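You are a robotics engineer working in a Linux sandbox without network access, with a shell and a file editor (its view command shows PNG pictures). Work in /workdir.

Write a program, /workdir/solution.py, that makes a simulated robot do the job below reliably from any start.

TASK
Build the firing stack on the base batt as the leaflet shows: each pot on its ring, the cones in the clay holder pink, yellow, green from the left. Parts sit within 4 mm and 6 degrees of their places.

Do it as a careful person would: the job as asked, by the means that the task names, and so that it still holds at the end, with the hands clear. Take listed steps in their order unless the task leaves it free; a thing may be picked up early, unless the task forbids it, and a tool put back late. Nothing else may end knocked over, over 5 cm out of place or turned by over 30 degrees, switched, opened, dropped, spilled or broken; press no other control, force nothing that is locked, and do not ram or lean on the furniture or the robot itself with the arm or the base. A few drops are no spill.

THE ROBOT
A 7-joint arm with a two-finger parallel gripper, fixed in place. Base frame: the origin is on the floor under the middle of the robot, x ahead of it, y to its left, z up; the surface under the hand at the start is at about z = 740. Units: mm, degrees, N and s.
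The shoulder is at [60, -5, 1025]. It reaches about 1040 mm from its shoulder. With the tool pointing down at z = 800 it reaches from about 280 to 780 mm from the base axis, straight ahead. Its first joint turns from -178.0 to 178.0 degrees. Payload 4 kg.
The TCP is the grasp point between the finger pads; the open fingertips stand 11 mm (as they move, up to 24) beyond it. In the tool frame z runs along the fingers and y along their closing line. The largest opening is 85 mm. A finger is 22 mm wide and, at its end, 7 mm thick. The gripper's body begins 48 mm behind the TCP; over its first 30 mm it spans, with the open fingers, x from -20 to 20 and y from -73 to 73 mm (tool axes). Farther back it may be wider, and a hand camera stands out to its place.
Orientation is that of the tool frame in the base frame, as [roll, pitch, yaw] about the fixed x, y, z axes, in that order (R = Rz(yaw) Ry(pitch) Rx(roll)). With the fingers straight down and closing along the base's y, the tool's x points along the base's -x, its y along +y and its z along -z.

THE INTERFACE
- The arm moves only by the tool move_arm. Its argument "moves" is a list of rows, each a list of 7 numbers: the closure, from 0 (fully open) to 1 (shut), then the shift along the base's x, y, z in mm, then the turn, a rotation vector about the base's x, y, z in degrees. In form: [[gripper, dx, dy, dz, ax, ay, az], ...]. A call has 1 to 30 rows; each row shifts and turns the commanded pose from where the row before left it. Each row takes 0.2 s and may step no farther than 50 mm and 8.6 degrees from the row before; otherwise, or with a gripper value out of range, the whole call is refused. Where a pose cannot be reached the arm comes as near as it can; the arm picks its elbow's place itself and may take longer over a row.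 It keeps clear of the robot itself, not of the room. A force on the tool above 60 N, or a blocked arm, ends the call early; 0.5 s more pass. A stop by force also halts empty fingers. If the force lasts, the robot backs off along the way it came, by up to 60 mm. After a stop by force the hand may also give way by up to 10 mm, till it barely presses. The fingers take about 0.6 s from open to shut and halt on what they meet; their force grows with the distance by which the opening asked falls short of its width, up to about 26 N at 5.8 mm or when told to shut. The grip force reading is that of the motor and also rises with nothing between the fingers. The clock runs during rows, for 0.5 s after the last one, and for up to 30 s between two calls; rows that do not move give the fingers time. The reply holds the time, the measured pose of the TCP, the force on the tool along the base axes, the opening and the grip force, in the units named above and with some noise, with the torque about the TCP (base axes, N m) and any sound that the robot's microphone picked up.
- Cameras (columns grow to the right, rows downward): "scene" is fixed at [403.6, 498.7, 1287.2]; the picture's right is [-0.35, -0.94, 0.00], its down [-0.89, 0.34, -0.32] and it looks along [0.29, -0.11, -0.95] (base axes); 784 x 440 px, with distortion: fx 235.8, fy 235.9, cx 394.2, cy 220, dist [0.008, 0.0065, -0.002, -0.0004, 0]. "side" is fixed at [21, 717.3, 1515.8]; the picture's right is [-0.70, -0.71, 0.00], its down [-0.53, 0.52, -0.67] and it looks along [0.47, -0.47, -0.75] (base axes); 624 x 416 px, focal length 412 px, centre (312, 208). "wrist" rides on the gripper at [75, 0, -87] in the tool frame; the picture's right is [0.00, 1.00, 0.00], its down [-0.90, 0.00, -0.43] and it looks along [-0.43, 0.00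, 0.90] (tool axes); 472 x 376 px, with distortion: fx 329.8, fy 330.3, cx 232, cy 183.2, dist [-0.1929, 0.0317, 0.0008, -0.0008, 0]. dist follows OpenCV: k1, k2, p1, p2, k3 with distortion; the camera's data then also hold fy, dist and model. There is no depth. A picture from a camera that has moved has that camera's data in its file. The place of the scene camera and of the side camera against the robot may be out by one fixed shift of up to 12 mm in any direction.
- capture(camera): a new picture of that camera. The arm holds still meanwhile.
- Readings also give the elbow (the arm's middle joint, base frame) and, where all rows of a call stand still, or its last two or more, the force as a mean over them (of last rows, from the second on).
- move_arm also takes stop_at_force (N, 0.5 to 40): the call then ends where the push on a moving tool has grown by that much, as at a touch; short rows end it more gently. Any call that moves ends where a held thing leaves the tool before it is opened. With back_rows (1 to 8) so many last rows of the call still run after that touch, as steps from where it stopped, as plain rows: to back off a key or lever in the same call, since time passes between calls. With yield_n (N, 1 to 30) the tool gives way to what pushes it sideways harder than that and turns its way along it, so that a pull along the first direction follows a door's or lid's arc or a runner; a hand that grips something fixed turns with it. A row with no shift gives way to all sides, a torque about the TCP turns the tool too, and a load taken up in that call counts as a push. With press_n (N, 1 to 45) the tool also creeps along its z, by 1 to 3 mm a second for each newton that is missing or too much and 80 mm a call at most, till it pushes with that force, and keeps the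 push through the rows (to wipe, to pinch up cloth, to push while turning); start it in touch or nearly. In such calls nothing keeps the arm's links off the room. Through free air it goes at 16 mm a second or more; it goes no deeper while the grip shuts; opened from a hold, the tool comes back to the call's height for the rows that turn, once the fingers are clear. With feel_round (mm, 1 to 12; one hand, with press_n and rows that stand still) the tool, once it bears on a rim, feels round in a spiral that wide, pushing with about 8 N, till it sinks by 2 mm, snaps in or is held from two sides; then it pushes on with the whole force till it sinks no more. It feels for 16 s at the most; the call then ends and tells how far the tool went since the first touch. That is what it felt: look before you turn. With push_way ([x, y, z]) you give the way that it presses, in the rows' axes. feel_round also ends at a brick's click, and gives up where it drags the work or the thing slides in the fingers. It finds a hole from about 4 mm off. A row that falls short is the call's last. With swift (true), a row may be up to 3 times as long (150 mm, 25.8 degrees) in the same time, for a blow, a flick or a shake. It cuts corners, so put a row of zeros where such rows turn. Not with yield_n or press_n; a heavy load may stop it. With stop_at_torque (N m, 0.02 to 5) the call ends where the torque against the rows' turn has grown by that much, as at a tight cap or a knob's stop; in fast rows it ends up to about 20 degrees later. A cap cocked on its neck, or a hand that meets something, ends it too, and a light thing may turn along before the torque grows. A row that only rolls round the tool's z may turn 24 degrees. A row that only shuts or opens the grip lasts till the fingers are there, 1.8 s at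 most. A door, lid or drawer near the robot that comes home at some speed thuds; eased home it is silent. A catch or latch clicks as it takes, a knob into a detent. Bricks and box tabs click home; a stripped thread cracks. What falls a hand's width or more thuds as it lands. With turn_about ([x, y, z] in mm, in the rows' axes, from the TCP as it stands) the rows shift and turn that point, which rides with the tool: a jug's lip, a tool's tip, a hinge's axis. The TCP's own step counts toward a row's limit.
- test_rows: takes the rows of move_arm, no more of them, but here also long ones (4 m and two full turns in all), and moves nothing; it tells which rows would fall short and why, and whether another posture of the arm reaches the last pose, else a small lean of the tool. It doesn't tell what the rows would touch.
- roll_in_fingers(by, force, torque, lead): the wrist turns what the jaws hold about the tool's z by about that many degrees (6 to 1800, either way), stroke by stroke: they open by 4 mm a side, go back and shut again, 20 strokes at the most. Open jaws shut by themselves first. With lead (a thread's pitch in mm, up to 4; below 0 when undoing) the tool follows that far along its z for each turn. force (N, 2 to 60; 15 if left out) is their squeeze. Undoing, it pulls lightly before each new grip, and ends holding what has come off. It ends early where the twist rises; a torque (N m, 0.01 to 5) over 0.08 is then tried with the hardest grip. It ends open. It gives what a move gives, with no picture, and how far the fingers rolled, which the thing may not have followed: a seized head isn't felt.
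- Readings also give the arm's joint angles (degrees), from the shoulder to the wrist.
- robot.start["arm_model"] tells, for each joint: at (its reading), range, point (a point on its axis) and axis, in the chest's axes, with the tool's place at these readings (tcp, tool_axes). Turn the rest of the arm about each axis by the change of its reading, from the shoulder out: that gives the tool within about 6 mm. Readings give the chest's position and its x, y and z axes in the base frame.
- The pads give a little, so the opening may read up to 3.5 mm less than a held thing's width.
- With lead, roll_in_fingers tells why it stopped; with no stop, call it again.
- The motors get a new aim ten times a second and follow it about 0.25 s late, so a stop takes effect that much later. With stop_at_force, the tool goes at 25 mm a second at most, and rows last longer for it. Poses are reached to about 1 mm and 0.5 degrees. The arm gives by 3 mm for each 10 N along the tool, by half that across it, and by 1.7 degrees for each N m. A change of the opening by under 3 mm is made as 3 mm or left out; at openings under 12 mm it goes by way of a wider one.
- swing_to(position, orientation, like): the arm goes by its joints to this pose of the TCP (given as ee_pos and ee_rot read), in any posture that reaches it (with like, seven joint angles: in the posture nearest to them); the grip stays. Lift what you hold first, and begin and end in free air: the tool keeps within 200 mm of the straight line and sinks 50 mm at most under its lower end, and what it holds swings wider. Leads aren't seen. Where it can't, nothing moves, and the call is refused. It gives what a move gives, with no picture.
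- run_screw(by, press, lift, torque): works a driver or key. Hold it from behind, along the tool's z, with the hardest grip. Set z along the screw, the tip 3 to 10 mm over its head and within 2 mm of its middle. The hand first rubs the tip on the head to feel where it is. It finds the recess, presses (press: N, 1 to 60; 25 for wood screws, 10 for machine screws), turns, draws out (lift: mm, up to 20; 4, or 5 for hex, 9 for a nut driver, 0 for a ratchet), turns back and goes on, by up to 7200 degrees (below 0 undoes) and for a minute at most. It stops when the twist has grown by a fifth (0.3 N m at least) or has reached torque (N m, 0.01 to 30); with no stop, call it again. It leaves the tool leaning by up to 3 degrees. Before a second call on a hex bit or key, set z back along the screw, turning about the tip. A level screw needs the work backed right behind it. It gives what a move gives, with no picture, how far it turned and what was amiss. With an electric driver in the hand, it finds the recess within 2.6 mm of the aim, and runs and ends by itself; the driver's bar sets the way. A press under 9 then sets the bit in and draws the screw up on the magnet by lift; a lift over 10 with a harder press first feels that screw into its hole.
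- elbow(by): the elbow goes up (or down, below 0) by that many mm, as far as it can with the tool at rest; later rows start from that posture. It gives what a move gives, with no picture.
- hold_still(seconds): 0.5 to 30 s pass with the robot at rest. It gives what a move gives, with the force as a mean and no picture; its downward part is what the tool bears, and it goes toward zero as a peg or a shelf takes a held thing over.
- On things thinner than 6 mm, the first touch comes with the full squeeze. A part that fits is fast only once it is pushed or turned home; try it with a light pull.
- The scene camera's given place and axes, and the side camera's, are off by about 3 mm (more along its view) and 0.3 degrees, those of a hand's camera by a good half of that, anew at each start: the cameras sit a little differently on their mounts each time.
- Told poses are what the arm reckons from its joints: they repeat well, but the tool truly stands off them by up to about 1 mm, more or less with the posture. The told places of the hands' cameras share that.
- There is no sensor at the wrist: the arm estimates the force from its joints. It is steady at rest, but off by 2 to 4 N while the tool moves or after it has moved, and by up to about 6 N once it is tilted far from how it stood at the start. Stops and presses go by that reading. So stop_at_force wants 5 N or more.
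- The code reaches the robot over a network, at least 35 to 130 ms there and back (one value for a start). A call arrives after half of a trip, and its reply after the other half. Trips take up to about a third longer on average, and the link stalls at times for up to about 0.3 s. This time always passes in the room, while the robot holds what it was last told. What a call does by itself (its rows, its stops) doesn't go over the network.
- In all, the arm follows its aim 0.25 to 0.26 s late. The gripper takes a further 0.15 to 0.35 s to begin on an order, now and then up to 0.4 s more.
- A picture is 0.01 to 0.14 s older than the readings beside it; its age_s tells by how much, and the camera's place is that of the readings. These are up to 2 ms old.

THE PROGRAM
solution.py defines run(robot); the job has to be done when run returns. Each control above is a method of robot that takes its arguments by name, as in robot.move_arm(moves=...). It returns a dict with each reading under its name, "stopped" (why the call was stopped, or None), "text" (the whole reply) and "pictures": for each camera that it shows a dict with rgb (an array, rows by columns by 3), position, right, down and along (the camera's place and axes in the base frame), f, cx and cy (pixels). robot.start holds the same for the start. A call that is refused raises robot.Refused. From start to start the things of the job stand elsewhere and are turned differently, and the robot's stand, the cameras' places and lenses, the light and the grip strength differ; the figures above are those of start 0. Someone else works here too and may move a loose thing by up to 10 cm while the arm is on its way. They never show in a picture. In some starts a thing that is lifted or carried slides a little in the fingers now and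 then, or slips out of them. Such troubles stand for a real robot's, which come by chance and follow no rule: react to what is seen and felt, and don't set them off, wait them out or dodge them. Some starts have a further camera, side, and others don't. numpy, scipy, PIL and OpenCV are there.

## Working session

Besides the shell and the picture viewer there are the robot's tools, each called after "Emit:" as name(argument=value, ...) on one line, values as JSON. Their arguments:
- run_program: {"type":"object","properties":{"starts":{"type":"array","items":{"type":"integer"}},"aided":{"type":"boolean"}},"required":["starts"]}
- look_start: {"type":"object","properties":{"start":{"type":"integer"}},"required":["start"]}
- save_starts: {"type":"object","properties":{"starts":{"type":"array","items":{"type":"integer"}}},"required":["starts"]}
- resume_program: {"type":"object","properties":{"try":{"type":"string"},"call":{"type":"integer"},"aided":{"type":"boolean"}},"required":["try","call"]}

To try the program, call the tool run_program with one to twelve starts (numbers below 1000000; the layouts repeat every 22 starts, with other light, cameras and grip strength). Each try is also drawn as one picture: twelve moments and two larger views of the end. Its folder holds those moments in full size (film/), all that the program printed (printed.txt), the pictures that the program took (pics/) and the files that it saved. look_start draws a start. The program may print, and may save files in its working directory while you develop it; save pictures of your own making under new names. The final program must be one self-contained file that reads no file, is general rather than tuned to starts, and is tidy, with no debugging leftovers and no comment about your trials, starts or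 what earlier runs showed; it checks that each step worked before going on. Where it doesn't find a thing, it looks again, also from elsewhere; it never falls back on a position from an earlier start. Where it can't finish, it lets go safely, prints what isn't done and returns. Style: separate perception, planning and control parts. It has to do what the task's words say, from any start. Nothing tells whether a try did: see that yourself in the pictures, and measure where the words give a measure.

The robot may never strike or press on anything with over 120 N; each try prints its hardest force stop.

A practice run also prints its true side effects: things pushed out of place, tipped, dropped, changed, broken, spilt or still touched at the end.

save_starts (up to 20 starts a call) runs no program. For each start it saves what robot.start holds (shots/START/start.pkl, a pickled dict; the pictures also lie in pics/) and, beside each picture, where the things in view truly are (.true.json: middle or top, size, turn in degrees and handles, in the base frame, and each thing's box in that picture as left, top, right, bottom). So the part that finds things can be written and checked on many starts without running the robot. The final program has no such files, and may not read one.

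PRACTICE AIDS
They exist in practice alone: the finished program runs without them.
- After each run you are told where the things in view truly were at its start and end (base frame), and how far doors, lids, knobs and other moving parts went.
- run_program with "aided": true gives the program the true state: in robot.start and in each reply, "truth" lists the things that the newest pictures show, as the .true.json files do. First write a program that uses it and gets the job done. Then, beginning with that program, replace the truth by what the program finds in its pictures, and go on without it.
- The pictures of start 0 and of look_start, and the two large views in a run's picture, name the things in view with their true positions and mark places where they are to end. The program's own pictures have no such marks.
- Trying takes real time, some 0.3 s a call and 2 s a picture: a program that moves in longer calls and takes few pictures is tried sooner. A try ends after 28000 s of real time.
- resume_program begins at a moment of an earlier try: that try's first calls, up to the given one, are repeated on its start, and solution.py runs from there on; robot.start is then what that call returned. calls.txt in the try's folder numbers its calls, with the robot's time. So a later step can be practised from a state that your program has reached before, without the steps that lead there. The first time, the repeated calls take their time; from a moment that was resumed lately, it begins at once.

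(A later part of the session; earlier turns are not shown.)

```bash
cd /workdir; cat src/a_geometry.py src/b_hand.py src/b_parts.py
```

```text
"""Builds the firing stack on the base batt, part by part, as the leaflet shows.

Every part has a small solid model. Perception fits these models to the hand camera's pictures,
planning picks grasps and paths that the arm reaches without touching anything, and control
carries each part over, feels it home and looks whether it sits right. Units: mm, degrees, N.
"""
import collections
import functools
import itertools
from dataclasses import dataclass, replace

import cv2
import numpy as np
from scipy.spatial.transform import Rotation

# ======================================================================================
# Geometry
# ======================================================================================

UP = np.array([0.0, 0.0, 1.0])


def pose(position=(0, 0, 0), turn=(0, 0, 0)):
    """A 4x4 transform from a position and a rotation vector."""
    matrix = np.eye(4)
    matrix[:3, :3] = cv2.Rodrigues(np.radians(np.array(turn, float)))[0]
    matrix[:3, 3] = position
    return matrix


def upright(x, y, z, yaw=0.0):
    return pose((x, y, z), (0, 0, yaw))


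def inverse(matrix):
    result = np.eye(4)
    result[:3, :3] = matrix[:3, :3].T
    result[:3, 3] = -matrix[:3, :3].T @ matrix[:3, 3]
    return result


def apply(matrix, points):
    return np.asarray(points, float) @ matrix[:3, :3].T + matrix[:3, 3]


def shifted(matrix, shift):
    result = matrix.copy()
    result[:3, 3] += shift
    return result


def turn_of(matrix):
    return Rotation.from_matrix(matrix[:3, :3]).as_rotvec(degrees=True)


def between(start, end, fraction):
    result = pose(turn=turn_of(end @ inverse(start)) * fraction) @ start
    result[:3, 3] = start[:3, 3] + (end[:3, 3] - start[:3, 3]) * fraction
    return result


def yaw_of(matrix):
    return np.degrees(np.arctan2(matrix[1, 0], matrix[0, 0]))


def angle_between(a, b):
    return np.degrees(np.arccos(np.clip(np.dot(a, b), -1, 1)))


def tilt_of(matrix):
    return angle_between(matrix[:3, 2], UP)


def wrap(angle, period=360.0):
    return (angle + period / 2) % period - period / 2


def unit(vectors):
    return vectors / np.maximum(np.linalg.norm(vectors, axis=-1, keepdims=True), 1e-9)


def heading(yaw):
    return np.array([np.cos(np.radians(yaw)), np.sin(np.radians(yaw)), 0.0])


def rectangle(width, depth, chamfer=0.0):
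    x, y, c = width / 2, depth / 2, chamfer
    if not c:
        return np.array([(x, -y), (x, y), (-x, y), (-x, -y)], float)
    return np.array([(x, c - y), (x, y - c), (x - c, y), (c - x, y),
                     (-x, y - c), (-x, c - y), (c - x, -y), (x - c, -y)], float)


TRIANGLE = np.array([heading(a)[:2] for a in (90, 210, 330)]) / np.sqrt(3)  # side 1, tip to +y


def edge_samples(points, tangents, first, second, painted=False):
    """Rows of: point, direction, the normals of the two faces that meet there, painted flag."""
    count = len(points)
    columns = [np.broadcast_to(c, (count, 3)) for c in (points, tangents, first, second)]
    return np.column_stack(columns + [np.full(count, float(painted))])


class Loft:
    """A convex outline (a unit circle if None) that is scaled along z by (z, scale) levels."""

    def __init__(self, levels, outline=None, at=(0, 0), spacing=2.5):
        self.z, self.scale = np.array(levels, float).T
        self.outline, self.at, self.spacing = outline, np.array([*at, 0.0]), spacing
        self.slopes = np.diff(self.scale) / np.maximum(np.diff(self.z), 1e-6)
        if outline is not None:
            self.sides = np.roll(outline, -1, 0) - outline
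            self.normals = unit(self.sides[:, ::-1] * (1, -1))
            self.offsets = (self.normals * outline).sum(1)

    def gap(self, points):
        """Roughly the distance of each point from the solid; below zero inside."""
        local = points - self.at
        z = local[..., 2]
        scale = np.interp(z, self.z, self.scale)
        if self.outline is None:
            side = np.hypot(local[..., 0], local[..., 1]) - scale
        else:
            side = (local[..., :2] @ self.normals.T - scale[..., None] * self.offsets).max(-1)
        end = np.maximum(self.z[0] - z, z - self.z[-1])
        return np.where((side > 0) & (end > 0), np.hypot(side, end), np.maximum(side, end))

    def ring(self, level):
        """Points round one level, their outward directions and their unscaled offsets."""
        scale = self.scale[level]
        if self.outline is None:
            count = max(16, int(2 * np.pi * scale / self.spacing))
            outward = np.array([heading(a)[:2] for a in np.arange(count) * 360 / count])
            flat, offsets = outward * scale, np.ones(count)
        else:
            counts = np.round(np.linalg.norm(self.sides, axis=1) * scale / self.spacing).astype(int)
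            side = np.repeat(np.arange(len(counts)), counts)
            along = np.concatenate([(np.arange(n) + 0.5) / max(n, 1) for n in counts])
            flat = (self.outline[side] + self.sides[side] * along[:, None]) * scale
            outward, offsets = self.normals[side], self.offsets[side]
        points = np.column_stack([flat, np.full(len(flat), self.z[level])]) + self.at
        return points, np.column_stack([outward, np.zeros(len(flat))]), offsets

    def wall(self, band, outward, offsets):
        """Normals of the wall between two levels, or of an end face."""
        if band < 0 or band >= len(self.slopes):
            return -UP if band < 0 else UP
        return unit(outward - np.multiply.outer(offsets, UP) * self.slopes[band])

    def heights(self, band):
        count = int(round((self.z[band + 1] - self.z[band]) / self.spacing))
        return self.z[band] + (np.arange(count) + 0.5) / max(count, 1) * np.diff(self.z)[band]

    def edges(self):
        found = []
        for level in range(len(self.z)):
            points, outward, offsets = self.ring(level)
            found.append(edge_samples(points, np.cross(UP, outward), self.wall(level - 1, outward, offsets),
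                                      self.wall(level, outward, offsets)))
        if self.outline is not None:
            normals = np.column_stack([self.normals, np.zeros(len(self.normals))])
            for band, corner in itertools.product(range(len(self.slopes)), range(len(normals))):
                walls = self.wall(band, normals, self.offsets)
                found.append(self.rib(band, self.outline[corner], walls[corner - 1], walls[corner]))
        return np.vstack(found)

    def rib(self, band, direction, first, second):
        z = self.heights(band)
        points = np.column_stack([np.outer(np.interp(z, self.z, self.scale), direction), z]) + self.at
        return edge_samples(points, unit(np.append(direction * self.slopes[band], 1.0)), first, second)

    def limbs(self, eye):
        """Where the line of sight grazes a round wall."""
        found = [np.zeros((0, 13))]
        if self.outline is not None:
            return found[0]
        local = eye - self.at
        for band, slope in enumerate(self.slopes):
            cosine = (self.scale[band] + slope * (local[2] - self.z[band])) / (np.hypot(*local[:2]) + 1e-9)
            if abs(cosine) < 0.98:
                for sign in (1, -1):
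                    outward = heading(np.degrees(np.arctan2(local[1], local[0]) + sign * np.arccos(cosine)))
                    normal, sight = self.wall(band, outward, 1.0), 0.2 * unit(local)
                    found.append(self.rib(band, outward[:2], normal + sight, normal - sight))
        return np.vstack(found)

    def mouth(self, painted=False):
        """The top rim, as the edge of a hollow or as a painted line."""
        points, outward, _ = self.ring(-1)
        return edge_samples(points, np.cross(UP, outward), UP, UP if painted else -outward, painted)


class Shape:
    """Solids less hollows, with painted lines; the origin is the middle of the underside."""

    def __init__(self, solids, hollows=(), lines=()):
        self.solids, self.hollows = solids, hollows
        self.fixed = np.vstack([s.edges() for s in solids] + [h.mouth() for h in hollows]
                               + [line.mouth(painted=True) for line in lines])
        self.surface = np.vstack([s.edges()[:, :3] for s in solids])
        self.box = np.array([self.surface.min(0), self.surface.max(0)])
        self.height = self.box[1, 2]
        self.radius = np.linalg.norm(self.surface[:, :2], axis=1).max()
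        self.middle = self.height / 2 * UP
        self.bound = np.hypot(self.radius, self.height / 2)

    def gap(self, points):
        gap = np.min([s.gap(points) for s in self.solids], axis=0)
        for hollow in self.hollows:
            depth = np.minimum(points[..., 2], (hollow.z[0] + hollow.z[-1]) / 2)
            gap = np.maximum(gap, -hollow.gap(np.concatenate([points[..., :2], depth[..., None]], -1)))
        return gap

    def core(self):
        """A few hundred points that fill the solid evenly."""
        points = np.random.default_rng(0).uniform(*self.box, (900, 3))
        return points[self.gap(points) < 0]

    def hides(self, points, eye):
        """Which of the points (in the shape's frame) this shape hides from the eye."""
        sight = unit(eye - points)
        bounds = (self.box[:, None] - points) / np.where(np.abs(sight) < 1e-9, 1e-9, sight)
        enter, leave = np.maximum(bounds.min(0).max(1), 1.0), bounds.max(0).min(1)
        hidden = enter < leave
        if hidden.any():
            steps = np.linspace(enter[hidden], leave[hidden], int((leave - enter).max() / 2.5) + 3).T
            rays = points[hidden, None] + sight[hidden, None] * steps[..., None]
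            hidden[hidden] = (self.gap(rays) < -0.3).any(1)
        return hidden

    def outline(self, eye):
        """The edge samples that show from the eye."""
        samples = np.vstack([self.fixed] + [s.limbs(eye) for s in self.solids])
        sight = unit(eye - samples[:, :3])
        first, second = ((samples[:, i:i + 3] * sight).sum(1) > 0 for i in (6, 9))
        sharp = (samples[:, 6:9] * samples[:, 9:12]).sum(1) < 0.6
        shows = (first != second) | (first & (sharp | (samples[:, 12] > 0)))
        shows &= np.abs((samples[:, 3:6] * sight).sum(1)) < 0.97
        samples = samples[shows]
        return samples[~self.hides(samples[:, :3], eye)]

# ======================================================================================
# Models: the hand
# ======================================================================================

FULL_OPENING = 85.0
CAMERA_MOUNT = pose((75, 0, -87), (0, -25.5, 0)) @ pose(turn=(0, 0, 90))


def finger_reach(opening):
    """How far the fingertips stand beyond the TCP; they swing on 57 mm links."""
    return 24.5 - 57.15 + np.sqrt(57.15 ** 2 - ((opening - 12) / 2) ** 2)


def bar(start, end, half_thickness, half_width, spacing):
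    """Surface points of a box that runs between two (y, z) places of the tool frame."""
    start, end = np.array([0, *start], float), np.array([0, *end], float)
    half_axes = np.array([(half_width, 0, 0), np.cross((half_thickness, 0, 0), unit(end - start)), (end - start) / 2])
    ticks = [np.linspace(-1, 1, int(np.ceil(2 * np.linalg.norm(axis) / spacing)) + 1) for axis in half_axes]
    grid = np.stack(np.meshgrid(*ticks), -1).reshape(-1, 3)
    return (start + end) / 2 + grid[np.abs(grid).max(1) == 1] @ half_axes


@functools.lru_cache(maxsize=None)
def finger_links(opening):
    """The convex pieces of both fingers as point clouds; the two pads come first."""
    y, z = opening / 2, finger_reach(opening)
    pieces = [bar((y + 3.6, z), (y + 3.6, z - 38), 3.6, 11, 4),
              bar((y + 8, z - 8), (y + 15, z - 48), 6, 8, 5),
              bar((y + 9, z - 43), (11, -86), 7, 19.5, 8),
              bar((y + 2, z - 46), (y + 33, z - 51), 8, 13.5, 8),
              bar((y + 26, z - 48), (61, -96), 8, 13.5, 8)]
    return [piece * (1, side, 1) for piece in pieces for side in (1, -1)]


HAND_BODY = np.vstack([bar((0, -76), (0, -200), 42, 38, 14),
                       bar((0, -78), (0, -124), 17, 21, 10) + (80, 0, 0),
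                       bar((0, -78), (0, -126), 20, 11, 10) - (49, 0, 0),
                       bar((0, -165), (0, -205), 45, 25, 15) + (66, 0, 0)])
# ======================================================================================
# Models: the parts and the leaflet's steps
# ======================================================================================

TABLE_HEIGHT = 740.0
PEGS = [(-83, -57), (83, -57), (0, 58)]
RINGS = [(-66.2, 24.2), (66.2, 24.2)]
HOLDER_PLACE = (0, -49.2)
SOCKETS = [(-30, -3.1), (0, -3.1), (30, -3.1)]


@dataclass(eq=False)
class Kind:
    """What a sort of part looks like and where it is gripped."""
    name: str
    shape: Shape
    tint: tuple               # log red over green and green over blue, against the table
    brightness: tuple         # range of log brightness, against the table
    period: int = 0           # the turn after which it looks the same; 0 for round things
    raised: float = 0.0       # how high its stand holds it over the table
    grip_width: float = 0.0
    grip_heights: tuple = ()  # where the fingertips may be, best first
    grip_yaws: tuple = tuple(range(0, 360, 15))
    tip: float = 0.0          # by how much it tips over when it falls on its side

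    @property
    def on_side(self):
        """Its pose when it lies on a level top, with its middle over the origin."""
        tipped = pose(turn=(self.tip, 0, 0)) @ pose(-self.shape.middle)
        return shifted(tipped, -apply(tipped, self.shape.surface)[:, 2].min() * UP)

    def twins(self, place):
        """The poses in which it fills the same place."""
        return [place @ upright(0, 0, 0, turn) for turn in range(0, 360, self.period or 15)]

    def nearest_twin(self, place, actual):
        turn = yaw_of(inverse(place) @ actual)
        return place @ upright(0, 0, 0, turn - wrap(turn, self.period) if self.period else turn)


@dataclass(eq=False)
class Part:
    kind: Kind
    pose: np.ndarray

    @property
    def middle(self):
        return apply(self.pose, self.kind.shape.middle)

    @property
    def surface(self):
        return apply(self.pose, self.kind.shape.surface)

    @property
    def fallen(self):
        return tilt_of(self.pose) > 45

    def gap(self, points):
        return self.kind.shape.gap(apply(inverse(self.pose), points))


def agrees(kind, actual, place, shift, turn, height=4.0):
    """Whether a part's pose is within these limits of a place."""
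    place = kind.nearest_twin(place, actual)
    offset = actual[:3, 3] - place[:3, 3]
    return (np.linalg.norm(offset[:2]) < shift and abs(offset[2]) < height
            and np.linalg.norm(turn_of(inverse(place) @ actual)) < turn)


def pot(levels, bore, floor=5):
    return Shape([Loft(levels)], [Loft([(floor, bore), (levels[-1][0], bore)])])


def prop(length):
    peg = Loft([(length, 6.5), (length + 14, 6.5), (length + 16, 4.7)], spacing=1.5)
    return Shape([Loft([(0, 13.5), (length, 13.5)], spacing=2), peg])


def slab(width, depth, height, at=(0, 0), chamfer=0.0, floor=0.0):
    return Loft([(floor, 1), (height, 1)], rectangle(width, depth, chamfer), at, spacing=3)


def rings(height):
    return [Loft([(0, 28), (height, 28)], at=at) for at in RINGS]


BATT_SHAPE = Shape([slab(200, 150, 16)] + [Loft([(16, 6), (22.5, 6), (24, 4.5)], at=at) for at in PEGS],
                   lines=rings(17.2) + [slab(101, 37, 17.2, HOLDER_PLACE)])
SHELF_SHAPE = Shape([slab(200, 150, 8)], [Loft([(-1, 8.2), (8, 8.2)], at=at, spacing=1.5) for at in PEGS]
                    + [slab(24, 48, 8, (x, 0), chamfer=2, floor=-1) for x in (-22, 22)], rings(9.2))
HOLDER_SHAPE = Shape([slab(96, 32, 14)], [Loft([(5, 22.1), (14, 22.1)], TRIANGLE, at, 1.5) for at in SOCKETS])
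RACK_SHAPE = Shape([slab(124, 44, 12)], [Loft([(-1, 12), (12, 12)], at=(x, 0)) for x in (-40, 0, 40)])
CONE_SHAPE = Shape([Loft([(0, 18.6), (9.6, 19.5), (58, 7.85)], TRIANGLE, spacing=1.5)])
DISH_SHAPE = Shape([Loft([(0, 26.5), (2, 28), (11, 28)])], [Loft([(5, 22), (9, 22)]), Loft([(9, 22), (11, 24)])])
LID_SHAPE = Shape([Loft([(0, 18.5), (2, 20), (7, 20)]), Loft([(7, 27), (10, 27)]),
                   Loft([(10, 7), (24, 9), (27, 7)], spacing=1.5)])
JAR_SHAPE = pot([(0, 22), (4.5, 26), (42, 26)], 22)
VASE_SHAPE = pot([(0, 18), (12.3, 25), (42, 25), (54.7, 13.5), (66, 15)], 10.9)
BOWL_SHAPE = pot([(0, 16), (6, 17.5), (14.4, 26), (36, 28)], 24.1, floor=8)
CUP_SHAPE = pot([(0, 17.6), (5, 21), (38.7, 23)], 18.9)

DARK, MIDDLING, LIGHT = (-1.1, -0.2), (-1.0, 0.05), (-0.15, 0.6)
BATT = Kind("batt", BATT_SHAPE, (-0.05, -0.08), LIGHT, period=360)
RACK = Kind("cone rack", RACK_SHAPE, (0.13, 0.15), MIDDLING, period=180)
SHELF = Kind("shelf", SHELF_SHAPE, (-0.05, -0.08), LIGHT, period=360, raised=18,
             grip_width=20, grip_heights=(-3,), grip_yaws=(90, 270))
HOLDER = Kind("cone holder", HOLDER_SHAPE, (0.43, 0.1), MIDDLING, period=360,
              grip_width=32, grip_heights=(3,), grip_yaws=(0, 180))
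CONES = [Kind(name + " cone", CONE_SHAPE, tint, MIDDLING, period=120,
              grip_width=17, grip_heights=(22, 30), grip_yaws=tuple(range(30, 360, 60)), tip=94)
         for name, tint in (("pink", (0.37, -0.25)), ("yellow", (0.06, 0.7)), ("green", (-0.53, 0.07)))]
JAR = Kind("jar", JAR_SHAPE, (-0.4, -0.4), MIDDLING, grip_width=52, grip_heights=(12, 22, 30), tip=90)
LID = Kind("lid", LID_SHAPE, (-0.54, -0.48), MIDDLING, grip_width=18, grip_heights=(13,))
VASE = Kind("vase", VASE_SHAPE, (-0.42, 0.02), MIDDLING, grip_width=50, grip_heights=(22, 30), tip=90)
BOWL = Kind("bowl", BOWL_SHAPE, (0.4, -0.02), MIDDLING, grip_width=56, grip_heights=(15, 22), tip=85)
CUP = Kind("cup", CUP_SHAPE, (0.06, 0.42), MIDDLING, grip_width=46, grip_heights=(12, 20, 28), tip=87)
DISH = Kind("dish", DISH_SHAPE, (-0.08, -0.15), LIGHT, grip_width=56, grip_heights=(3,))
TALL_PROP = Kind("tall prop", prop(78), (0.13, 0.05), DARK, grip_width=27, grip_heights=(50, 60), tip=90)
SHORT_PROP = Kind("short prop", prop(50), (-0.09, -0.17), DARK, grip_width=27, grip_heights=(24, 34), tip=90)

LOOSE_THINGS = [SHELF, SHELF, HOLDER, RACK, LID, JAR, VASE, BOWL, CUP, DISH,
                *[TALL_PROP] * 3, *[SHORT_PROP] * 3, *CONES]


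@dataclass(eq=False)
class Step:
    """One part of the leaflet and its place in the frame of an earlier part."""
    name: str
    kind: Kind
    base: str
    place: tuple
    entry: float = 0.0  # how far it sinks onto a peg or into a socket
    follow: float = 0.5  # how much of its base's error it takes over

    @property
    def on_batt(self):
        """Its place in the batt's frame."""
        return sum((step.on_batt for step in STEPS if step.name == self.base), np.array(self.place, float))


CORNERS = ("left", "right", "back")
STEPS = [
    Step("holder", HOLDER, "batt", (*HOLDER_PLACE, 16)),
    *[Step(kind.name, kind, "holder", (*socket, 5), 9, follow=1) for kind, socket in zip(CONES, SOCKETS)],
    Step("jar", JAR, "batt", (*RINGS[0], 16)),
    Step("vase", VASE, "batt", (*RINGS[1], 16)),
    Step("lid", LID, "jar", (0, 0, 35), 7),
    *[Step(corner + " tall prop", TALL_PROP, "batt", (*peg, 16), 8) for corner, peg in zip(CORNERS, PEGS)],
    Step("lower shelf", SHELF, "batt", (0, 0, 94), 16),
    Step("dish", DISH, "lower shelf", (*RINGS[0], 8)),
    Step("cup", CUP, "lower shelf", (*RINGS[1], 8)),
    Step("bowl", BOWL, "dish", (0, 0, 5), 6),
    *[Step(corner + " short prop", SHORT_PROP, corner + " tall prop", (0, 0, 86), 8) for corner in CORNERS],
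    Step("top shelf", SHELF, "batt", (0, 0, 152), 16),
]
```

```bash
cd /workdir; cat src/d_kinematics.py src/e_planner.py
```

```text
# ======================================================================================
# Planning: the arm
# ======================================================================================

TOOL_DOWN = np.diag([-1.0, 1.0, -1.0, 1.0])
UPPER_ARM, FOREARM, WRIST_TO_TCP = 420.8, 314.4, 309.0


def tool_pose(position, yaw, lean=0.0):
    """The fingers point down, the camera looks toward `yaw`; a lean raises the camera's side."""
    return upright(*position, yaw) @ pose(turn=(0, lean, 0)) @ TOOL_DOWN


class Kinematics:
    """What the arm reaches with its elbow up, and paths that swing round its shoulder."""

    def __init__(self, start):
        foot, shoulder = start["arm_model"]["point"][:2]
        self.shoulder = np.array(start["chest position"]) + (foot[0], foot[1], shoulder[2])

    def polar(self, tool):
        """Azimuth, radius, height, spin (0..360, 180 in the wrist's middle) and lean of a pose."""
        offset = tool[:3, 3] - self.shoulder
        azimuth = np.degrees(np.arctan2(offset[1], offset[0]))
        local = upright(0, 0, 0, -azimuth) @ tool @ TOOL_DOWN
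        lean = unit(np.cross(UP, local[:3, 2])) * tilt_of(local)
        spin = yaw_of(pose(turn=-lean) @ local) % 360
        return np.array([azimuth, np.hypot(*offset[:2]), tool[2, 3], spin, *lean[:2]])

    def from_polar(self, azimuth, radius, height, spin, lean_x=0.0, lean_y=0.0):
        base = upright(*self.shoulder[:2], 0, azimuth)
        return base @ pose((radius, 0, height), (lean_x, lean_y, 0)) @ tool_pose((0, 0, 0), spin)

    def posture(self, tool):
        """The distance from shoulder to wrist, the wrist's bend and its roll."""
        along = tool[:3, 2]
        wrist = tool[:3, 3] - WRIST_TO_TCP * along - self.shoulder
        span = np.linalg.norm(wrist)
        cosine = (span ** 2 + FOREARM ** 2 - UPPER_ARM ** 2) / (2 * span * FOREARM)
        slope = np.arcsin(wrist[2] / span) - np.arccos(np.clip(cosine, -1, 1))
        outward = unit(wrist * (1, 1, 0))
        forearm = outward * np.cos(slope) + UP * np.sin(slope)
        hinge = unit(np.cross(along, forearm))
        bend = angle_between(forearm, along) * np.sign(np.dot(hinge, np.cross(outward, UP)))
        return span, bend, np.degrees(np.arctan2(-hinge @ tool[:3, 0], hinge @ tool[:3, 1]))

    def strain(self, tool):
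        """Zero for an easy pose, about one near the arm's limits, infinite beyond them."""
        span, bend, roll = self.posture(tool)
        spin = self.polar(tool)[3] - 180
        if not 290 < span < 722 or not 8 < bend < 112 or max(abs(roll), abs(spin)) > 158:
            return np.inf
        beyond = ((span - 680) / 40, (330 - span) / 40, (28 - bend) / 15, (max(abs(roll), abs(spin)) - 110) / 35)
        return float(np.sum(np.maximum(beyond, 0) ** 2))

    def drawn_in(self, tool):
        """The pose, drawn toward the shoulder until the arm reaches it."""
        outward = unit((tool[:3, 3] - self.shoulder) * (1, 1, 0))
        for _ in range(60):
            if self.posture(tool)[0] < 722:
                break
            tool = shifted(tool, -4 * outward)
        return tool

    def swing(self, start, end, spin=None):
        """Poses from start to end round the shoulder; `spin` tells how far the wrist is wound."""
        first, last = self.polar(start), self.polar(end)
        if spin is not None:
            first[3] = spin + wrap(first[3] - spin)
        return [self.from_polar(*(first + (last - first) * k)) for k in np.linspace(0, 1, 25)]
# ======================================================================================
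# Planning: grasps, routes and viewpoints
# ======================================================================================

APPROACH = 65.0       # how far before a grasp the hand stops to look
LIFT = 28.0           # how far a part goes straight up or down over its place
RELEASE_PLAY = 9.0    # by how much the fingers open to let go
LEANS = (0, 12, 22, 32, 42)
SIDE_LEANS = (45, 38, 52, 60, 75, 90)


def hand_points(opening):
    return np.vstack([*finger_links(round(opening)), HAND_BODY])


def backed(tool, distance):
    return shifted(tool, -distance * tool[:3, 2])


def grip_on(kind, height, yaw, lean):
    """The tool in the part's frame, with the pads across its axis and their lowest corners at `height`."""
    bite = min(12.0, (kind.shape.height - height) / 2)
    level = height + bite * np.cos(np.radians(lean)) + 11 * abs(np.sin(np.radians(lean)))
    return backed(tool_pose((0, 0, level), yaw, lean), finger_reach(kind.grip_width) - bite)


def grips_on(part, table):
    """Grips on a part, each with a cost for its style, and all with the fingertips off the ground."""
    kind = part.kind
    if part.fallen:
        ground = part.surface[:, 2].min() + (0.6 if kind in CONES else 2.5)
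        options = [(0.4 * rank + abs(lean - 45) / 30, tool_pose((0, 0, share * kind.shape.height), yaw, side * lean))
                   for rank, share in enumerate((0.55, 0.4, 0.7)) for lean in SIDE_LEANS
                   for yaw, side in ((90, 1), (270, -1))]
    else:
        ground = table + 1.5
        options = [(0.8 * rank + (lean / 25) ** 2, grip_on(kind, height, yaw, lean))
                   for rank, height in enumerate(kind.grip_heights) for lean in LEANS for yaw in kind.grip_yaws]
    pad = finger_links(round(kind.grip_width))[0]
    for style, grip in sorted(options, key=lambda option: option[0]):
        tool = part.pose @ grip
        if tool[2, 2] < -0.4:
            yield style, backed(grip, max(ground - apply(tool, pad)[:, 2].min(), 0) / -tool[2, 2])


@dataclass
class Grasp:
    """The tool's pose in the part's frame, the opening on the way in, and where the part is set down."""
    grip: np.ndarray
    opening: float
    goal: np.ndarray
    cost: float
    stopover: bool = False


class Planner:
    def __init__(self, kinematics, scene):
        self.arm, self.scene = kinematics, scene
        self.failed = []  # poses of the tool that did not work out

    def clearance(self, points, ignored=(), horizon=30.0):
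        """The least distance from these points to any part."""
        least, low, high = horizon, points.min(0), points.max(0)
        for part in self.scene.parts:
            shape = part.kind.shape
            if part in ignored or np.linalg.norm(part.middle - np.clip(part.middle, low, high)) > shape.bound + least:
                continue
            local = apply(inverse(part.pose), points)
            local = local[((local > shape.box[0] - least) & (local < shape.box[1] + least)).all(1)]
            if len(local):
                least = min(least, shape.gap(local).min())
        return least

    def hand_cost(self, part, place, grip, opening, rise):
        """Zero where the hand easily comes, sees and goes; infinite where it cannot reach or would touch."""
        tool, shape = place @ grip, part.kind.shape
        strain = max(self.arm.strain(at) for at in (tool, shifted(tool, rise * UP), backed(tool, APPROACH)))
        hand = apply(tool, hand_points(opening))
        if strain == np.inf or hand[:, 2].min() < self.scene.table + 0.4:
            return np.inf
        way = np.vstack([hand - tool[:3, 2] * back for back in (0, 12, 30, APPROACH)])
        room = min(self.clearance(way, (part,)), 4 * (hand[:, 2].min() - self.scene.table) + 1.5)
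        if room < 1.5 or shape.gap(apply(inverse(place), way)).min() < 0.8:
            return np.inf
        middle = apply(place, shape.middle)
        sights = np.vstack([np.linspace(apply(backed(tool, back), CAMERA_MOUNT[:3, 3]), middle, 30)[:-3]
                            for back in (0, APPROACH)])
        blind = self.clearance(sights, (part,), 5) < 2
        failures = sum(np.linalg.norm(tool[:3, 3] - other[:3, 3]) < 15
                       and np.linalg.norm(turn_of(tool @ inverse(other))) < 20 for other in self.failed)
        return strain + (max(12 - room, 0) / 5) ** 2 + self.overhang(hand, middle, shape) + 3 * blind + 4 * failures

    def overhang(self, hand, middle, shape):
        """A cost for reaching out beyond a far part, where the leaflet leans."""
        outward = (middle - self.arm.shoulder) * (1, 1, 0)
        beyond = ((hand - middle) @ unit(outward) - 0.58 * (hand[:, 2] - self.scene.table)).max() - shape.radius
        return (max(beyond - 10, 0) / 15) ** 2 if np.linalg.norm(outward) > 600 else 0.0

    def grasp(self, part, goals):
        """The best grasp by which the part can be both taken and set down at one of the goals, or None."""
        kind, best, places = part.kind, Grasp(None, 0, None, np.inf), {}
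        openings = [min(kind.grip_width + play, FULL_OPENING) for play in ((10,) if kind is SHELF else (22, 11))]
        for style, grip in grips_on(part, self.scene.table):
            if style >= best.cost:
                break
            pick, opening = min((self.hand_cost(part, part.pose, grip, opening, LIFT) + 0.7 * rank, opening)
                                for rank, opening in enumerate(openings))
            spin = self.arm.polar(part.pose @ grip)[3]
            for goal in goals if style + pick < best.cost else ():
                key = tuple((goal @ grip).round(2).flat)
                if key not in places:
                    places[key] = (self.hand_cost(part, goal, grip, kind.grip_width + RELEASE_PLAY, 2 * LIFT),
                                   self.arm.polar(goal @ grip)[3])
                place, final_spin = places[key]
                cost = style + pick + place + abs(spin - final_spin) / 400 + abs(spin - 180) / 600
                if cost < best.cost:
                    best = Grasp(grip, opening, goal, cost)
        return best if best.cost < np.inf else None

    def free_spots(self, part):
        """A few places on the bare table, well apart, where a part can be set aside; nearest first."""
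        spots = [np.append(spot, self.scene.table) for spot in self.scene.bare_spots
                 if 420 < np.linalg.norm(spot - self.arm.shoulder[:2]) < 700]
        chosen = []
        for spot in sorted(spots, key=lambda spot: np.linalg.norm(spot - part.middle)):
            apart = all(np.linalg.norm(spot - other) > 70 for other in chosen)
            if apart and self.clearance(np.linspace(spot, spot + 30 * UP, 5), (part,), 60) >= 60:
                chosen.append(spot)
        return chosen[:5]

    def stopover(self, part, attitude, onward):
        """The best grasp that sets the part aside in this attitude, so that it can go on to `onward(spot)`."""
        options = []
        for spot in self.free_spots(part):
            rests = [upright(*spot, yaw) @ attitude for yaw in range(0, 360, 15)]
            alike = not part.kind.period and tilt_of(attitude) < 1
            following = [self.grasp(Part(part.kind, rest), onward(spot)) for rest in rests[:1 if alike else None]]
            costs = np.resize([grasp.cost if grasp else np.inf for grasp in following], len(rests))
            grasp = self.grasp(part, [rest for rest, cost in zip(rests, costs) if cost < costs.min() + 1.5])
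            if grasp:
                options.append(replace(grasp, cost=grasp.cost + costs.min(), stopover=True))
                if options[-1].cost < 12:
                    break
        return min(options, key=lambda option: option.cost, default=None)

    def clearing_move(self, part, goal):
        """The grasp that stands a part on the table, from where it can later go to its goal."""
        return self.stopover(part, np.eye(4), lambda spot: part.kind.twins(goal))

    def next_move(self, part, goal):
        """The grasp that brings a part to its goal; failing that, one that stands it up or turns it aside."""
        grasp = None if part.fallen else self.grasp(part, part.kind.twins(goal))
        if not grasp and part.kind is not SHELF:
            grasp = self.clearing_move(part, goal)
        if not grasp and part.fallen:
            grasp = self.stopover(part, part.kind.on_side, lambda spot: [upright(*spot, yaw) for yaw in range(0, 360, 30)])
        return grasp

    def route(self, start, end, spin, opening, load=None):
        """Legs that lead up, round the shoulder and down, over all that stands in between."""
        body = hand_points(opening)[::3]
        if load:
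            body = np.vstack([body, apply(inverse(start), load.surface[::2])])

        def room(poses):
            clouds = [apply(tool, body) for tool in poses]
            return min(min(self.clearance(cloud, (load,), 22), cloud[:, 2].min() - self.scene.table) for cloud in clouds)

        needed, best = min(room([start, end]), 21) - 1, (-np.inf, None)
        needed_across = needed if np.linalg.norm(start[:2, 3] - end[:2, 3]) < 25 else 20
        swing = self.arm.swing(start, end, spin)
        for height in np.arange(min(start[2, 3], end[2, 3]), self.scene.table + 380, 20):
            raised = [self.arm.drawn_in(shifted(tool, max(height - tool[2, 3], 0) * UP)) for tool in swing]
            legs = [[self.arm.drawn_in(between(start, raised[0], k)) for k in (0.25, 0.5, 0.75, 1)], raised[1:],
                    [self.arm.drawn_in(between(raised[-1], end, k)) for k in (0.25, 0.5, 0.75)] + [end]]
            slack = min(room(legs[0] + legs[2]) - needed, room(legs[1]) - needed_across)
            best = max(best, (slack, legs), key=lambda entry: entry[0])
            if slack >= 0:
                break
        return best[1] or [[start], swing[1:]]

    def viewpoint(self, target, distance, spin, tilt=0.0):
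        """A pose from which the camera has the target in the free part of its picture."""
        azimuth = self.arm.polar(tool_pose(target, 0))[0]
        sight = CAMERA_MOUNT[:3, 3] + distance * unit(np.array([-0.3, 0, 1]))
        options = []
        for lean in (0, 10, 20, 30, 40, 50, -10, -20):
            tool = self.arm.from_polar(azimuth, 0, 0, spin, 0, -lean) @ pose(turn=(0, -tilt, 0))
            tool[:3, 3] = target - tool[:3, :3] @ sight
            while self.clearance(apply(tool, hand_points(FULL_OPENING))) < 25:
                tool = shifted(tool, 10 * UP)
            options.append((self.arm.strain(tool) + abs(lean) / 40, tool))
        return self.arm.drawn_in(min(options, key=lambda option: option[0])[1])
```

```bash
cd /workdir; cat src/f_arm.py src/g_builder.py
```

```text
# ======================================================================================
# Control: moving the arm
# ======================================================================================

def paced(path, step, turn):
    """Poses along a path, one for each row, that start and end gently."""
    legs = [max(np.linalg.norm(b[:3, 3] - a[:3, 3]) / step, np.linalg.norm(turn_of(b @ inverse(a))) / turn, 1e-6)
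            for a, b in zip(path, path[1:])]
    marks = np.concatenate([[0], np.cumsum(legs)])
    if marks[-1] < 1e-3:
        return []
    count = int(np.ceil(marks[-1] + min(marks[-1], 1.5)))
    speeds = np.minimum(np.minimum(np.arange(count), np.arange(count)[::-1]) + 1, 2.5) / 2.5
    while marks[-1] > speeds.sum():
        speeds = np.insert(speeds, len(speeds) // 2, 1.0)
    places = np.interp(np.cumsum(speeds) / speeds.sum() * marks[-1], marks, np.arange(len(path)))
    legs = np.minimum(places.astype(int), len(path) - 2)
    return [between(path[leg], path[leg + 1], place - leg) for leg, place in zip(legs, places)]


class Arm:
    """Turns poses into rows, and keeps track of the commanded pose that rows start from."""

    def __init__(self, robot):
        self.robot = robot
        self.reading = robot.start
        self.aim = self.tool
        self.opening = FULL_OPENING

    @property
    def tool(self):
        turn = Rotation.from_euler("xyz", self.reading["ee_rot"], degrees=True)
        return pose(self.reading["ee_pos"], turn.as_rotvec(degrees=True))

    @property
    def width(self):
        return self.reading["width"]

    @property
    def lost_hold(self):
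        return self.width < 4 or "left the tool" in (self.reading["stopped"] or "")

    @property
    def spin(self):
        return self.reading["joint angles"][6] + 180

    def send(self, poses, **options):
        """Runs one row for each pose. Returns whether the arm got through them."""
        for first in range(0, len(poses), 30):
            rows, closure = [], float(np.clip(1 - self.opening / FULL_OPENING, 0, 1))
            for target in poses[first:first + 30]:
                step = [*(target[:3, 3] - self.aim[:3, 3]), *turn_of(target @ inverse(self.aim))]
                rows.append([closure] + [round(float(value), 3) for value in step])
                self.aim = target
            self.reading = self.robot.move_arm(moves=rows, **options)
            if self.reading["stopped"] or "out of reach" in self.reading["text"]:
                self.aim = self.tool
                return False
        self.aim = between(self.aim, self.tool, 0.3)
        return True

    def follow(self, *legs, step=45.0, **options):
        """Goes along each leg, a list of poses, slowing at its end."""
        poses = [self.aim]
        for leg in legs:
            poses += paced([poses[-1], *leg], step, 8.2)
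        return self.send(poses[1:] + poses[-1:], **options)

    def set_opening(self, opening):
        self.opening = opening
        self.send([self.aim])

    def picture(self):
        return self.robot.capture(camera="wrist")["pictures"]["wrist"]
# ======================================================================================
# Control: looking round
# ======================================================================================

SWEEP_RADII, SWEEP_HEIGHT, SWEEP_STEP = (540.0, 600.0, 470.0), 350.0, 22.0


class Setback(Exception):
    """A try at a step failed; the step may be tried again."""


class Scout:
    """Moves the hand about, and keeps the scene up to date with its camera."""

    def __init__(self, robot):
        self.arm = Arm(robot)
        self.kinematics = Kinematics(robot.start)
        self.scene = Scene()
        self.planner = Planner(self.kinematics, self.scene)
        self.sweep_radii = itertools.cycle(SWEEP_RADII)
        self.middle = None

    def travel(self, tool, opening, load=None):
        """Goes to a pose over whatever stands in between. Returns whether the arm got there."""
        arm = self.arm
        for _ in range(2):
            legs = self.planner.route(arm.aim, tool, arm.spin, max(opening, arm.width), load)
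            if opening > max(arm.opening, arm.width) + 3:
                arm.follow(legs.pop(0))
            arm.opening = opening
            if arm.follow(*legs):
                return True
            if arm.reading["stopped"]:
                break
        return False

    def look(self):
        return View(self.arm.picture(), self.arm.tool, self.arm.width, self.scene.eye)

    def look_at(self, target, distance, spins, tilt=0.0):
        """Views of a place from several sides."""
        views = []
        for spin in sorted(spins, reverse=self.arm.spin > 180):
            self.travel(self.planner.viewpoint(target, distance, spin, tilt), FULL_OPENING)
            views.append(self.look())
        return views

    def sweep(self):
        """Views of the whole table: the hand swings along it, there and back, looking ahead."""
        from_polar, table, radius = self.kinematics.from_polar, self.scene.table, next(self.sweep_radii)
        azimuth = home = self.kinematics.polar(self.arm.tool if self.middle is None else tool_pose(self.middle, 0))[0]
        way, views = (1 if self.arm.spin < 180 else -1), []
        for turns in range(3):
            while turns < 2 or (home - azimuth) * way > SWEEP_STEP / 2:
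                self.travel(from_polar(azimuth, radius, table + SWEEP_HEIGHT, 180 - 90 * way), FULL_OPENING)
                views.append(self.look())
                if self.middle is None:
                    self.scene.learn_table(views)
                ahead = np.array([from_polar(azimuth + way * angle, far, table, 0)[:3, 3]
                                  for angle in (14, 18, 22, 26) for far in range(400, 800, 25)])
                following = azimuth + way * SWEEP_STEP
                if views[-1].table_share(ahead) < 0.25 or abs(following - home) > 135 or abs(following) > 160:
                    break
                azimuth = following
            way = -way
        return views

    def find_batt(self):
        """Returns the batt and the views of the table in which it was found."""
        scene = self.scene
        for _ in SWEEP_RADII:
            views = self.sweep()
            scene.discover([SHELF, SHELF, BATT], scene.colour_map(views, np.mean([v.tool[:3, 3] for v in views], 0)))
            scene.parts = [part for part in scene.parts if part.kind is BATT]
            for batt in scene.parts:
                close = self.look_at(batt.middle, 240, (85, 180, 275))
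                if scene.track(batt, close, LEVEL, 5) > CONFIRMED:
                    calibrate(batt, close + best_views(views, batt), scene.eye)
                    return batt, views + close
            scene.parts = []
        raise Setback("the batt was not found")

    def survey(self):
        """Finds the batt, on which the camera is calibrated, and all other parts. Returns the batt."""
        scene = self.scene
        batt, views = self.find_batt()
        scene.table, self.middle = batt.pose[2, 3], batt.middle
        colours = scene.colour_map(views, self.middle)
        scene.bare_spots = colours.bare_spots(45)
        scene.discover(scene.lacking(), colours)
        if scene.lacking():
            scene.discover(scene.lacking(), scene.colour_map(self.sweep(), self.middle))
        return batt

    def verify(self, part, guess):
        """Takes a close look at a pose that a lost part may have. Returns whether it is there."""
        scene, part.pose = self.scene, guess
        scene.parts.append(part)
        views = self.look_at(part.middle, 190 + part.kind.shape.bound, (120, 240))
        support = scene.track(part, views, RESTING, 6, range(-10, 11, 5))
        level, askew = part.pose, scene.track(part, views, ASKEW)
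        if askew < support + 0.08:
            part.pose = level
        if max(support, askew) > CONFIRMED and scene.has_colour(part, views):
            return True
        scene.parts.remove(part)
        return False

    def find_again(self, part, goal=None):
        """Looks for a part round where it was last known, then over the whole table. Returns whether it was found."""
        scene, last = self.scene, part.pose
        if part in scene.parts:
            scene.parts.remove(part)
        if goal is not None and agrees(part.kind, last, goal, 10, 20, height=50) and self.verify(part, goal):
            return True
        spot = np.append(last[:2, 3], scene.table)
        for survey in (lambda: scene.colour_map(self.look_at(spot, 370, (110, 180, 250)), spot, 280),
                       lambda: scene.colour_map(self.sweep(), self.middle)):
            if any(self.verify(part, guess) for guess in scene.search(part.kind, survey())[:2]):
                return True
        part.pose = last
        return False


# ======================================================================================
# Control: handling one part
# ======================================================================================

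TOUCH = 6.0  # N
NUDGES = [(0, 0), (0, 0), (0.9, 0), (-0.9, 0), (0, 0.9), (0, -0.9)]


class Handler:
    """Takes parts and sets them down, and knows what the fingers hold."""

    def __init__(self, scout):
        self.scout, self.arm, self.scene, self.planner = scout, scout.arm, scout.scene, scout.planner
        self.load, self.grip, self.taken_from = None, None, None

    def approach(self, part, goal, plan, neighbours):
        """Brings the open hand before the part, where it has just been seen. Returns the grasp that `plan` chose."""
        scout, scene = self.scout, self.scene
        for _ in range(5):
            if part not in scene.parts and not scout.find_again(part, goal):
                raise Setback(f"the {part.kind.name} was not found")
            grasp, expected = plan(part, goal), part.pose
            if grasp is None:
                scene.parts.remove(part)
                raise Setback(f"no grasp suits the {part.kind.name}")
            if not scout.travel(backed(expected @ grasp.grip, APPROACH), grasp.opening):
                self.planner.failed.append(expected @ grasp.grip)
                continue
            view = scout.look()
            turns = range(-50, 61, 10) if part.kind in CONES and not part.fallen else (-3, 0, 3)
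            if scene.track(part, [view], RESTING, 7, turns) < CONFIRMED or not scene.has_colour(part, [view]):
                self.planner.failed.append(expected @ grasp.grip)
                scene.parts.remove(part)
                continue
            gone = [other for other in neighbours if other in scene.parts and scene.is_gone(other, view)]
            for other in gone:
                scout.find_again(other)
            if not gone and agrees(part.kind, part.pose, expected, 4, 6):
                return grasp
        raise Setback(f"the {part.kind.name} does not stay in place")

    def take(self, part, grasp):
        """Reaches for the part, looks whether it is still there, grips it and lifts it."""
        arm, scene, expected = self.arm, self.scene, part.pose
        tool = expected @ grasp.grip
        if not arm.follow([backed(tool, APPROACH - 15)], [tool], step=8, stop_at_force=TOUCH + 2):
            self.planner.failed.append(tool)
            if np.linalg.norm(arm.tool[:3, 3] - tool[:3, 3]) > 2:
                self.let_go(grasp.opening)
                raise Setback(f"the hand met something on its way to the {part.kind.name}")
        view = self.scout.look()
        in_view = traces_of(part, [view], scene.parts)
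        if in_view and scene.track(part, [view], RESTING, 4) < GONE or not agrees(part.kind, part.pose, expected, 4, 12):
            self.let_go(grasp.opening)
            raise Setback(f"the {part.kind.name} has moved")
        arm.set_opening(0)
        if abs(arm.width - part.kind.grip_width + 1) > (8 if part.fallen else 4.5):
            self.planner.failed.append(tool)
            self.let_go(grasp.opening)
            raise Setback(f"the fingers missed the {part.kind.name}")
        scene.track(part, [self.scout.look()], GRIPPED, 3)
        self.load, self.grip, self.taken_from = part, inverse(part.pose) @ arm.tool, part.pose
        arm.follow([shifted(arm.aim, LIFT * UP)], step=14)
        self.check_load()

    def check_load(self):
        """Moves the load's model along with the hand, and notices if the fingers are empty."""
        part = self.load
        part.pose = self.arm.tool @ inverse(self.grip)
        if self.arm.lost_hold:
            self.scene.parts.remove(part)
            self.let_go(0)
            raise Setback(f"the {part.kind.name} slipped out of the fingers")

    def let_go(self, opening):
        arm, self.load = self.arm, None
        arm.set_opening(opening)
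        arm.follow([backed(arm.aim, APPROACH)], step=20)

    def carry(self, place, height):
        """Brings the load this high over a place."""
        arrived = self.scout.travel(shifted(place, height * UP) @ self.grip, 0, self.load)
        self.check_load()
        if not arrived:
            self.planner.failed.append(place @ self.grip)
            raise Setback(f"the arm did not get the {self.load.kind.name} to its place")

    def sight(self):
        """Measures how the load sits in the fingers. Returns the view."""
        self.check_load()
        view, load = self.scout.look(), self.load
        support, held = self.scene.track(load, [view], IN_HAND), load.pose
        if support < 0.5:
            slid = self.scene.track(load, [view], SLID, 14, range(-24, 25, 6), view.tool[:3, [2, 0]].T)
            if slid < support + 0.08:
                load.pose = held
        self.grip = inverse(load.pose) @ view.tool
        return view

    def tool_over(self, place, height):
        """The tool's pose that holds the load this high over a place."""
        return shifted(self.load.kind.nearest_twin(place, self.load.pose), height * UP) @ self.grip

    def seat(self, locate, entry):
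        """Lowers the load on the place that `locate` finds in a view. Returns whether it went home."""
        arm, place = self.arm, locate(self.sight())
        for nudge in NUDGES:
            for _ in range(3):
                arm.follow([self.tool_over(place, entry + 4)], step=10)
                place = locate(self.sight())
                if np.linalg.norm((self.tool_over(place, entry + 4) - arm.tool)[:3, 3]) < 1.5:
                    break
            over, under = (shifted(self.tool_over(place, height), (*nudge, 0)) for height in (entry + 2, -6))
            arm.follow([over], [under], step=2, stop_at_force=TOUCH)
            place = locate(self.sight())
            if agrees(self.load.kind, self.load.pose, place, 2.2, 4, height=max(entry / 2, 3)):
                return True
            arm.follow([shifted(arm.aim, 5 * UP)])
        return False

    def release(self):
        """Lets go of the load and backs off. Returns a view of it."""
        self.let_go(self.arm.width + RELEASE_PLAY)
        return self.scout.look()

    def set_aside(self, place):
        """Sets the load down where nothing has to fit."""
        arm, part = self.arm, self.load
        self.carry(place, LIFT)
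        self.sight()
        arm.follow([self.tool_over(place, 16)], step=10)
        arm.follow([self.tool_over(place, -12)], step=2, stop_at_force=TOUCH)
        self.check_load()
        self.scene.track(part, [self.release()], SET_DOWN, 4)

    def put_back(self):
        """Frees the hand: the load goes back where it came from, or else down where it is."""
        try:
            if self.load:
                self.set_aside(self.taken_from)
        except Setback:
            if self.load:
                drop = self.load.surface[:, 2].min() - self.scene.table + 10
                self.arm.follow([shifted(self.arm.aim, -drop * UP)], step=4, stop_at_force=TOUCH)
                self.scene.parts.remove(self.load)
                self.release()


# ======================================================================================
# Control: building the stack
# ======================================================================================

TRIES_PER_STEP = 7


class Builder:
    """Works through the leaflet's steps, and goes back to any part that does not sit right."""

    def __init__(self, robot):
        self.scout = Scout(robot)
        self.handler, self.scene = Handler(self.scout), self.scout.scene
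        self.parts = {}   # the part that each step uses, by the step's name
        self.done = set()
        self.tries = collections.Counter()

    @property
    def open_steps(self):
        return [step for step in STEPS if step.name not in self.done]

    @property
    def stack(self):
        return [self.parts["batt"]] + [self.parts[step.name] for step in STEPS if step.name in self.done]

    def part_for(self, step):
        if step.name not in self.parts:
            spare = [part for part in self.scene.parts if part.kind is step.kind and part not in self.parts.values()]
            self.parts[step.name] = spare[0] if spare else Part(step.kind, self.parts["batt"].pose)
        return self.parts[step.name]

    def place_of(self, step):
        """Where a step's part belongs: between its place on the batt and that on its own base."""
        batt, base = self.parts["batt"].pose, self.parts[step.base]
        on_batt = batt @ pose(step.on_batt)
        on_base = base.kind.nearest_twin(base.pose, batt) @ pose(step.place)
        return between(on_batt, on_base, step.follow)

    def locate(self, step, view):
        """The step's place, after the stack has been measured in this view."""
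        if not self.scene.track_together(self.stack, [view]):
            raise Setback("the stack is not where it was")
        base = self.parts[step.base]
        if base.kind is not BATT and self.scene.plain_views(base, [view]) or step.follow == 1:
            self.scene.track(base, [view], SETTLED, 2)
        return self.place_of(step)

    def sits_right(self, step, slack=0.0):
        """Whether a step's part is well inside the tolerance; the margin narrows with each try."""
        shift = min(2.1 + 0.4 * self.tries[step] + slack, 3.5)
        return agrees(step.kind, self.parts[step.name].pose, self.place_of(step), shift, 4.5, height=3.5)

    def resting_on(self, step):
        return [later for later in STEPS if later.base == step.name and later.name in self.done]

    def approach(self, step, plan):
        part = self.part_for(step)
        neighbours = [other for other in self.scene.parts if other is not part and other not in self.stack]
        return self.handler.approach(part, self.place_of(step), plan, neighbours)

    def take_off(self, step):
        """Sets a finished step's part aside, so that what it rests on can be put right."""
        grasp = self.approach(step, self.scout.planner.clearing_move)
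        self.done.remove(step.name)
        self.handler.take(self.parts[step.name], grasp)
        self.handler.set_aside(grasp.goal)

    def build(self, step):
        """Brings a step's part to its place, by way of the bare table where one grasp cannot do it."""
        handler, part = self.handler, self.part_for(step)
        for later in self.resting_on(step):
            self.take_off(later)
        for _ in range(4):
            grasp = self.approach(step, self.scout.planner.next_move)
            if self.sits_right(step, slack=-0.5):
                return
            handler.take(part, grasp)
            if not grasp.stopover:
                break
            handler.set_aside(grasp.goal)
        else:
            raise Setback(f"the {part.kind.name} does not come to lie within reach")
        handler.carry(grasp.goal, step.entry + LIFT)
        if not handler.seat(functools.partial(self.locate, step), step.entry):
            self.scout.planner.failed.append(grasp.goal @ grasp.grip)
            raise Setback(f"the {step.name} does not go home")
        view = handler.release()
        self.locate(step, view)
        if self.scene.track(part, [view], SET_DOWN, 3) < CONFIRMED or not self.sits_right(step):
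            raise Setback(f"the {step.name} does not sit right")

    def find_stack(self):
        """Finds the batt anew, and moves the models of all that stands on it along."""
        batt, *carried = self.stack
        before = batt.pose
        self.scene.parts = [part for part in self.scene.parts if part not in carried]
        if not self.scout.find_again(batt):
            self.scene.parts.append(batt)
        for part in carried:
            part.pose = batt.pose @ inverse(before) @ part.pose
        self.scene.parts += carried

    def is_amiss(self, step, views):
        """Whether the views show that a finished step's part is out of place or gone."""
        part = self.parts[step.name]
        plain = self.scene.plain_views(part, views)
        support = self.scene.track(part, plain, SET_DOWN, 3) if plain else 1.0
        return not self.sits_right(step, slack=0.7) or support < GONE and not self.resting_on(step)

    def inspect(self):
        """Measures the stack from both sides, and reopens the steps of uncovered parts that are amiss."""
        for _ in range(2):
            heights = [part.middle[2] for part in self.stack]
            middle = np.append(self.parts["batt"].middle[:2], (min(heights) + max(heights)) / 2)
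            views = self.scout.look_at(middle, 290, (105, 255), tilt=20)
            if self.scene.track_together(self.stack, views):
                break
            self.find_stack()
        for part in self.stack:
            self.scene.track(part, views, SETTLED)
        finished = [step for step in STEPS if step.name in self.done]
        for step in reversed(finished):
            if (step.kind is not SHELF or step is finished[-1]) and self.is_amiss(step, views):
                print(f"{step.name}: out of place")
                self.done.remove(step.name)
            if step.kind is SHELF:
                break

    def run(self):
        self.parts["batt"] = self.scout.survey()
        while self.open_steps and self.tries[self.open_steps[0]] < TRIES_PER_STEP:
            step = self.open_steps[0]
            self.tries[step] += 1
            try:
                self.build(step)
                self.done.add(step.name)
                if SHELF in [following.kind for following in [step] + self.open_steps[:1]]:
                    self.inspect()
            except Setback as setback:
                print(f"{step.name}: {setback}")
                self.handler.put_back()
                self.inspect()


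def run(robot):
    builder = Builder(robot)
    try:
        builder.run()
    except Setback as setback:
        print(setback)
    missing = ", ".join(step.name for step in builder.open_steps)
    print(f"Not done: {missing}." if missing else "The stack is built.")
```

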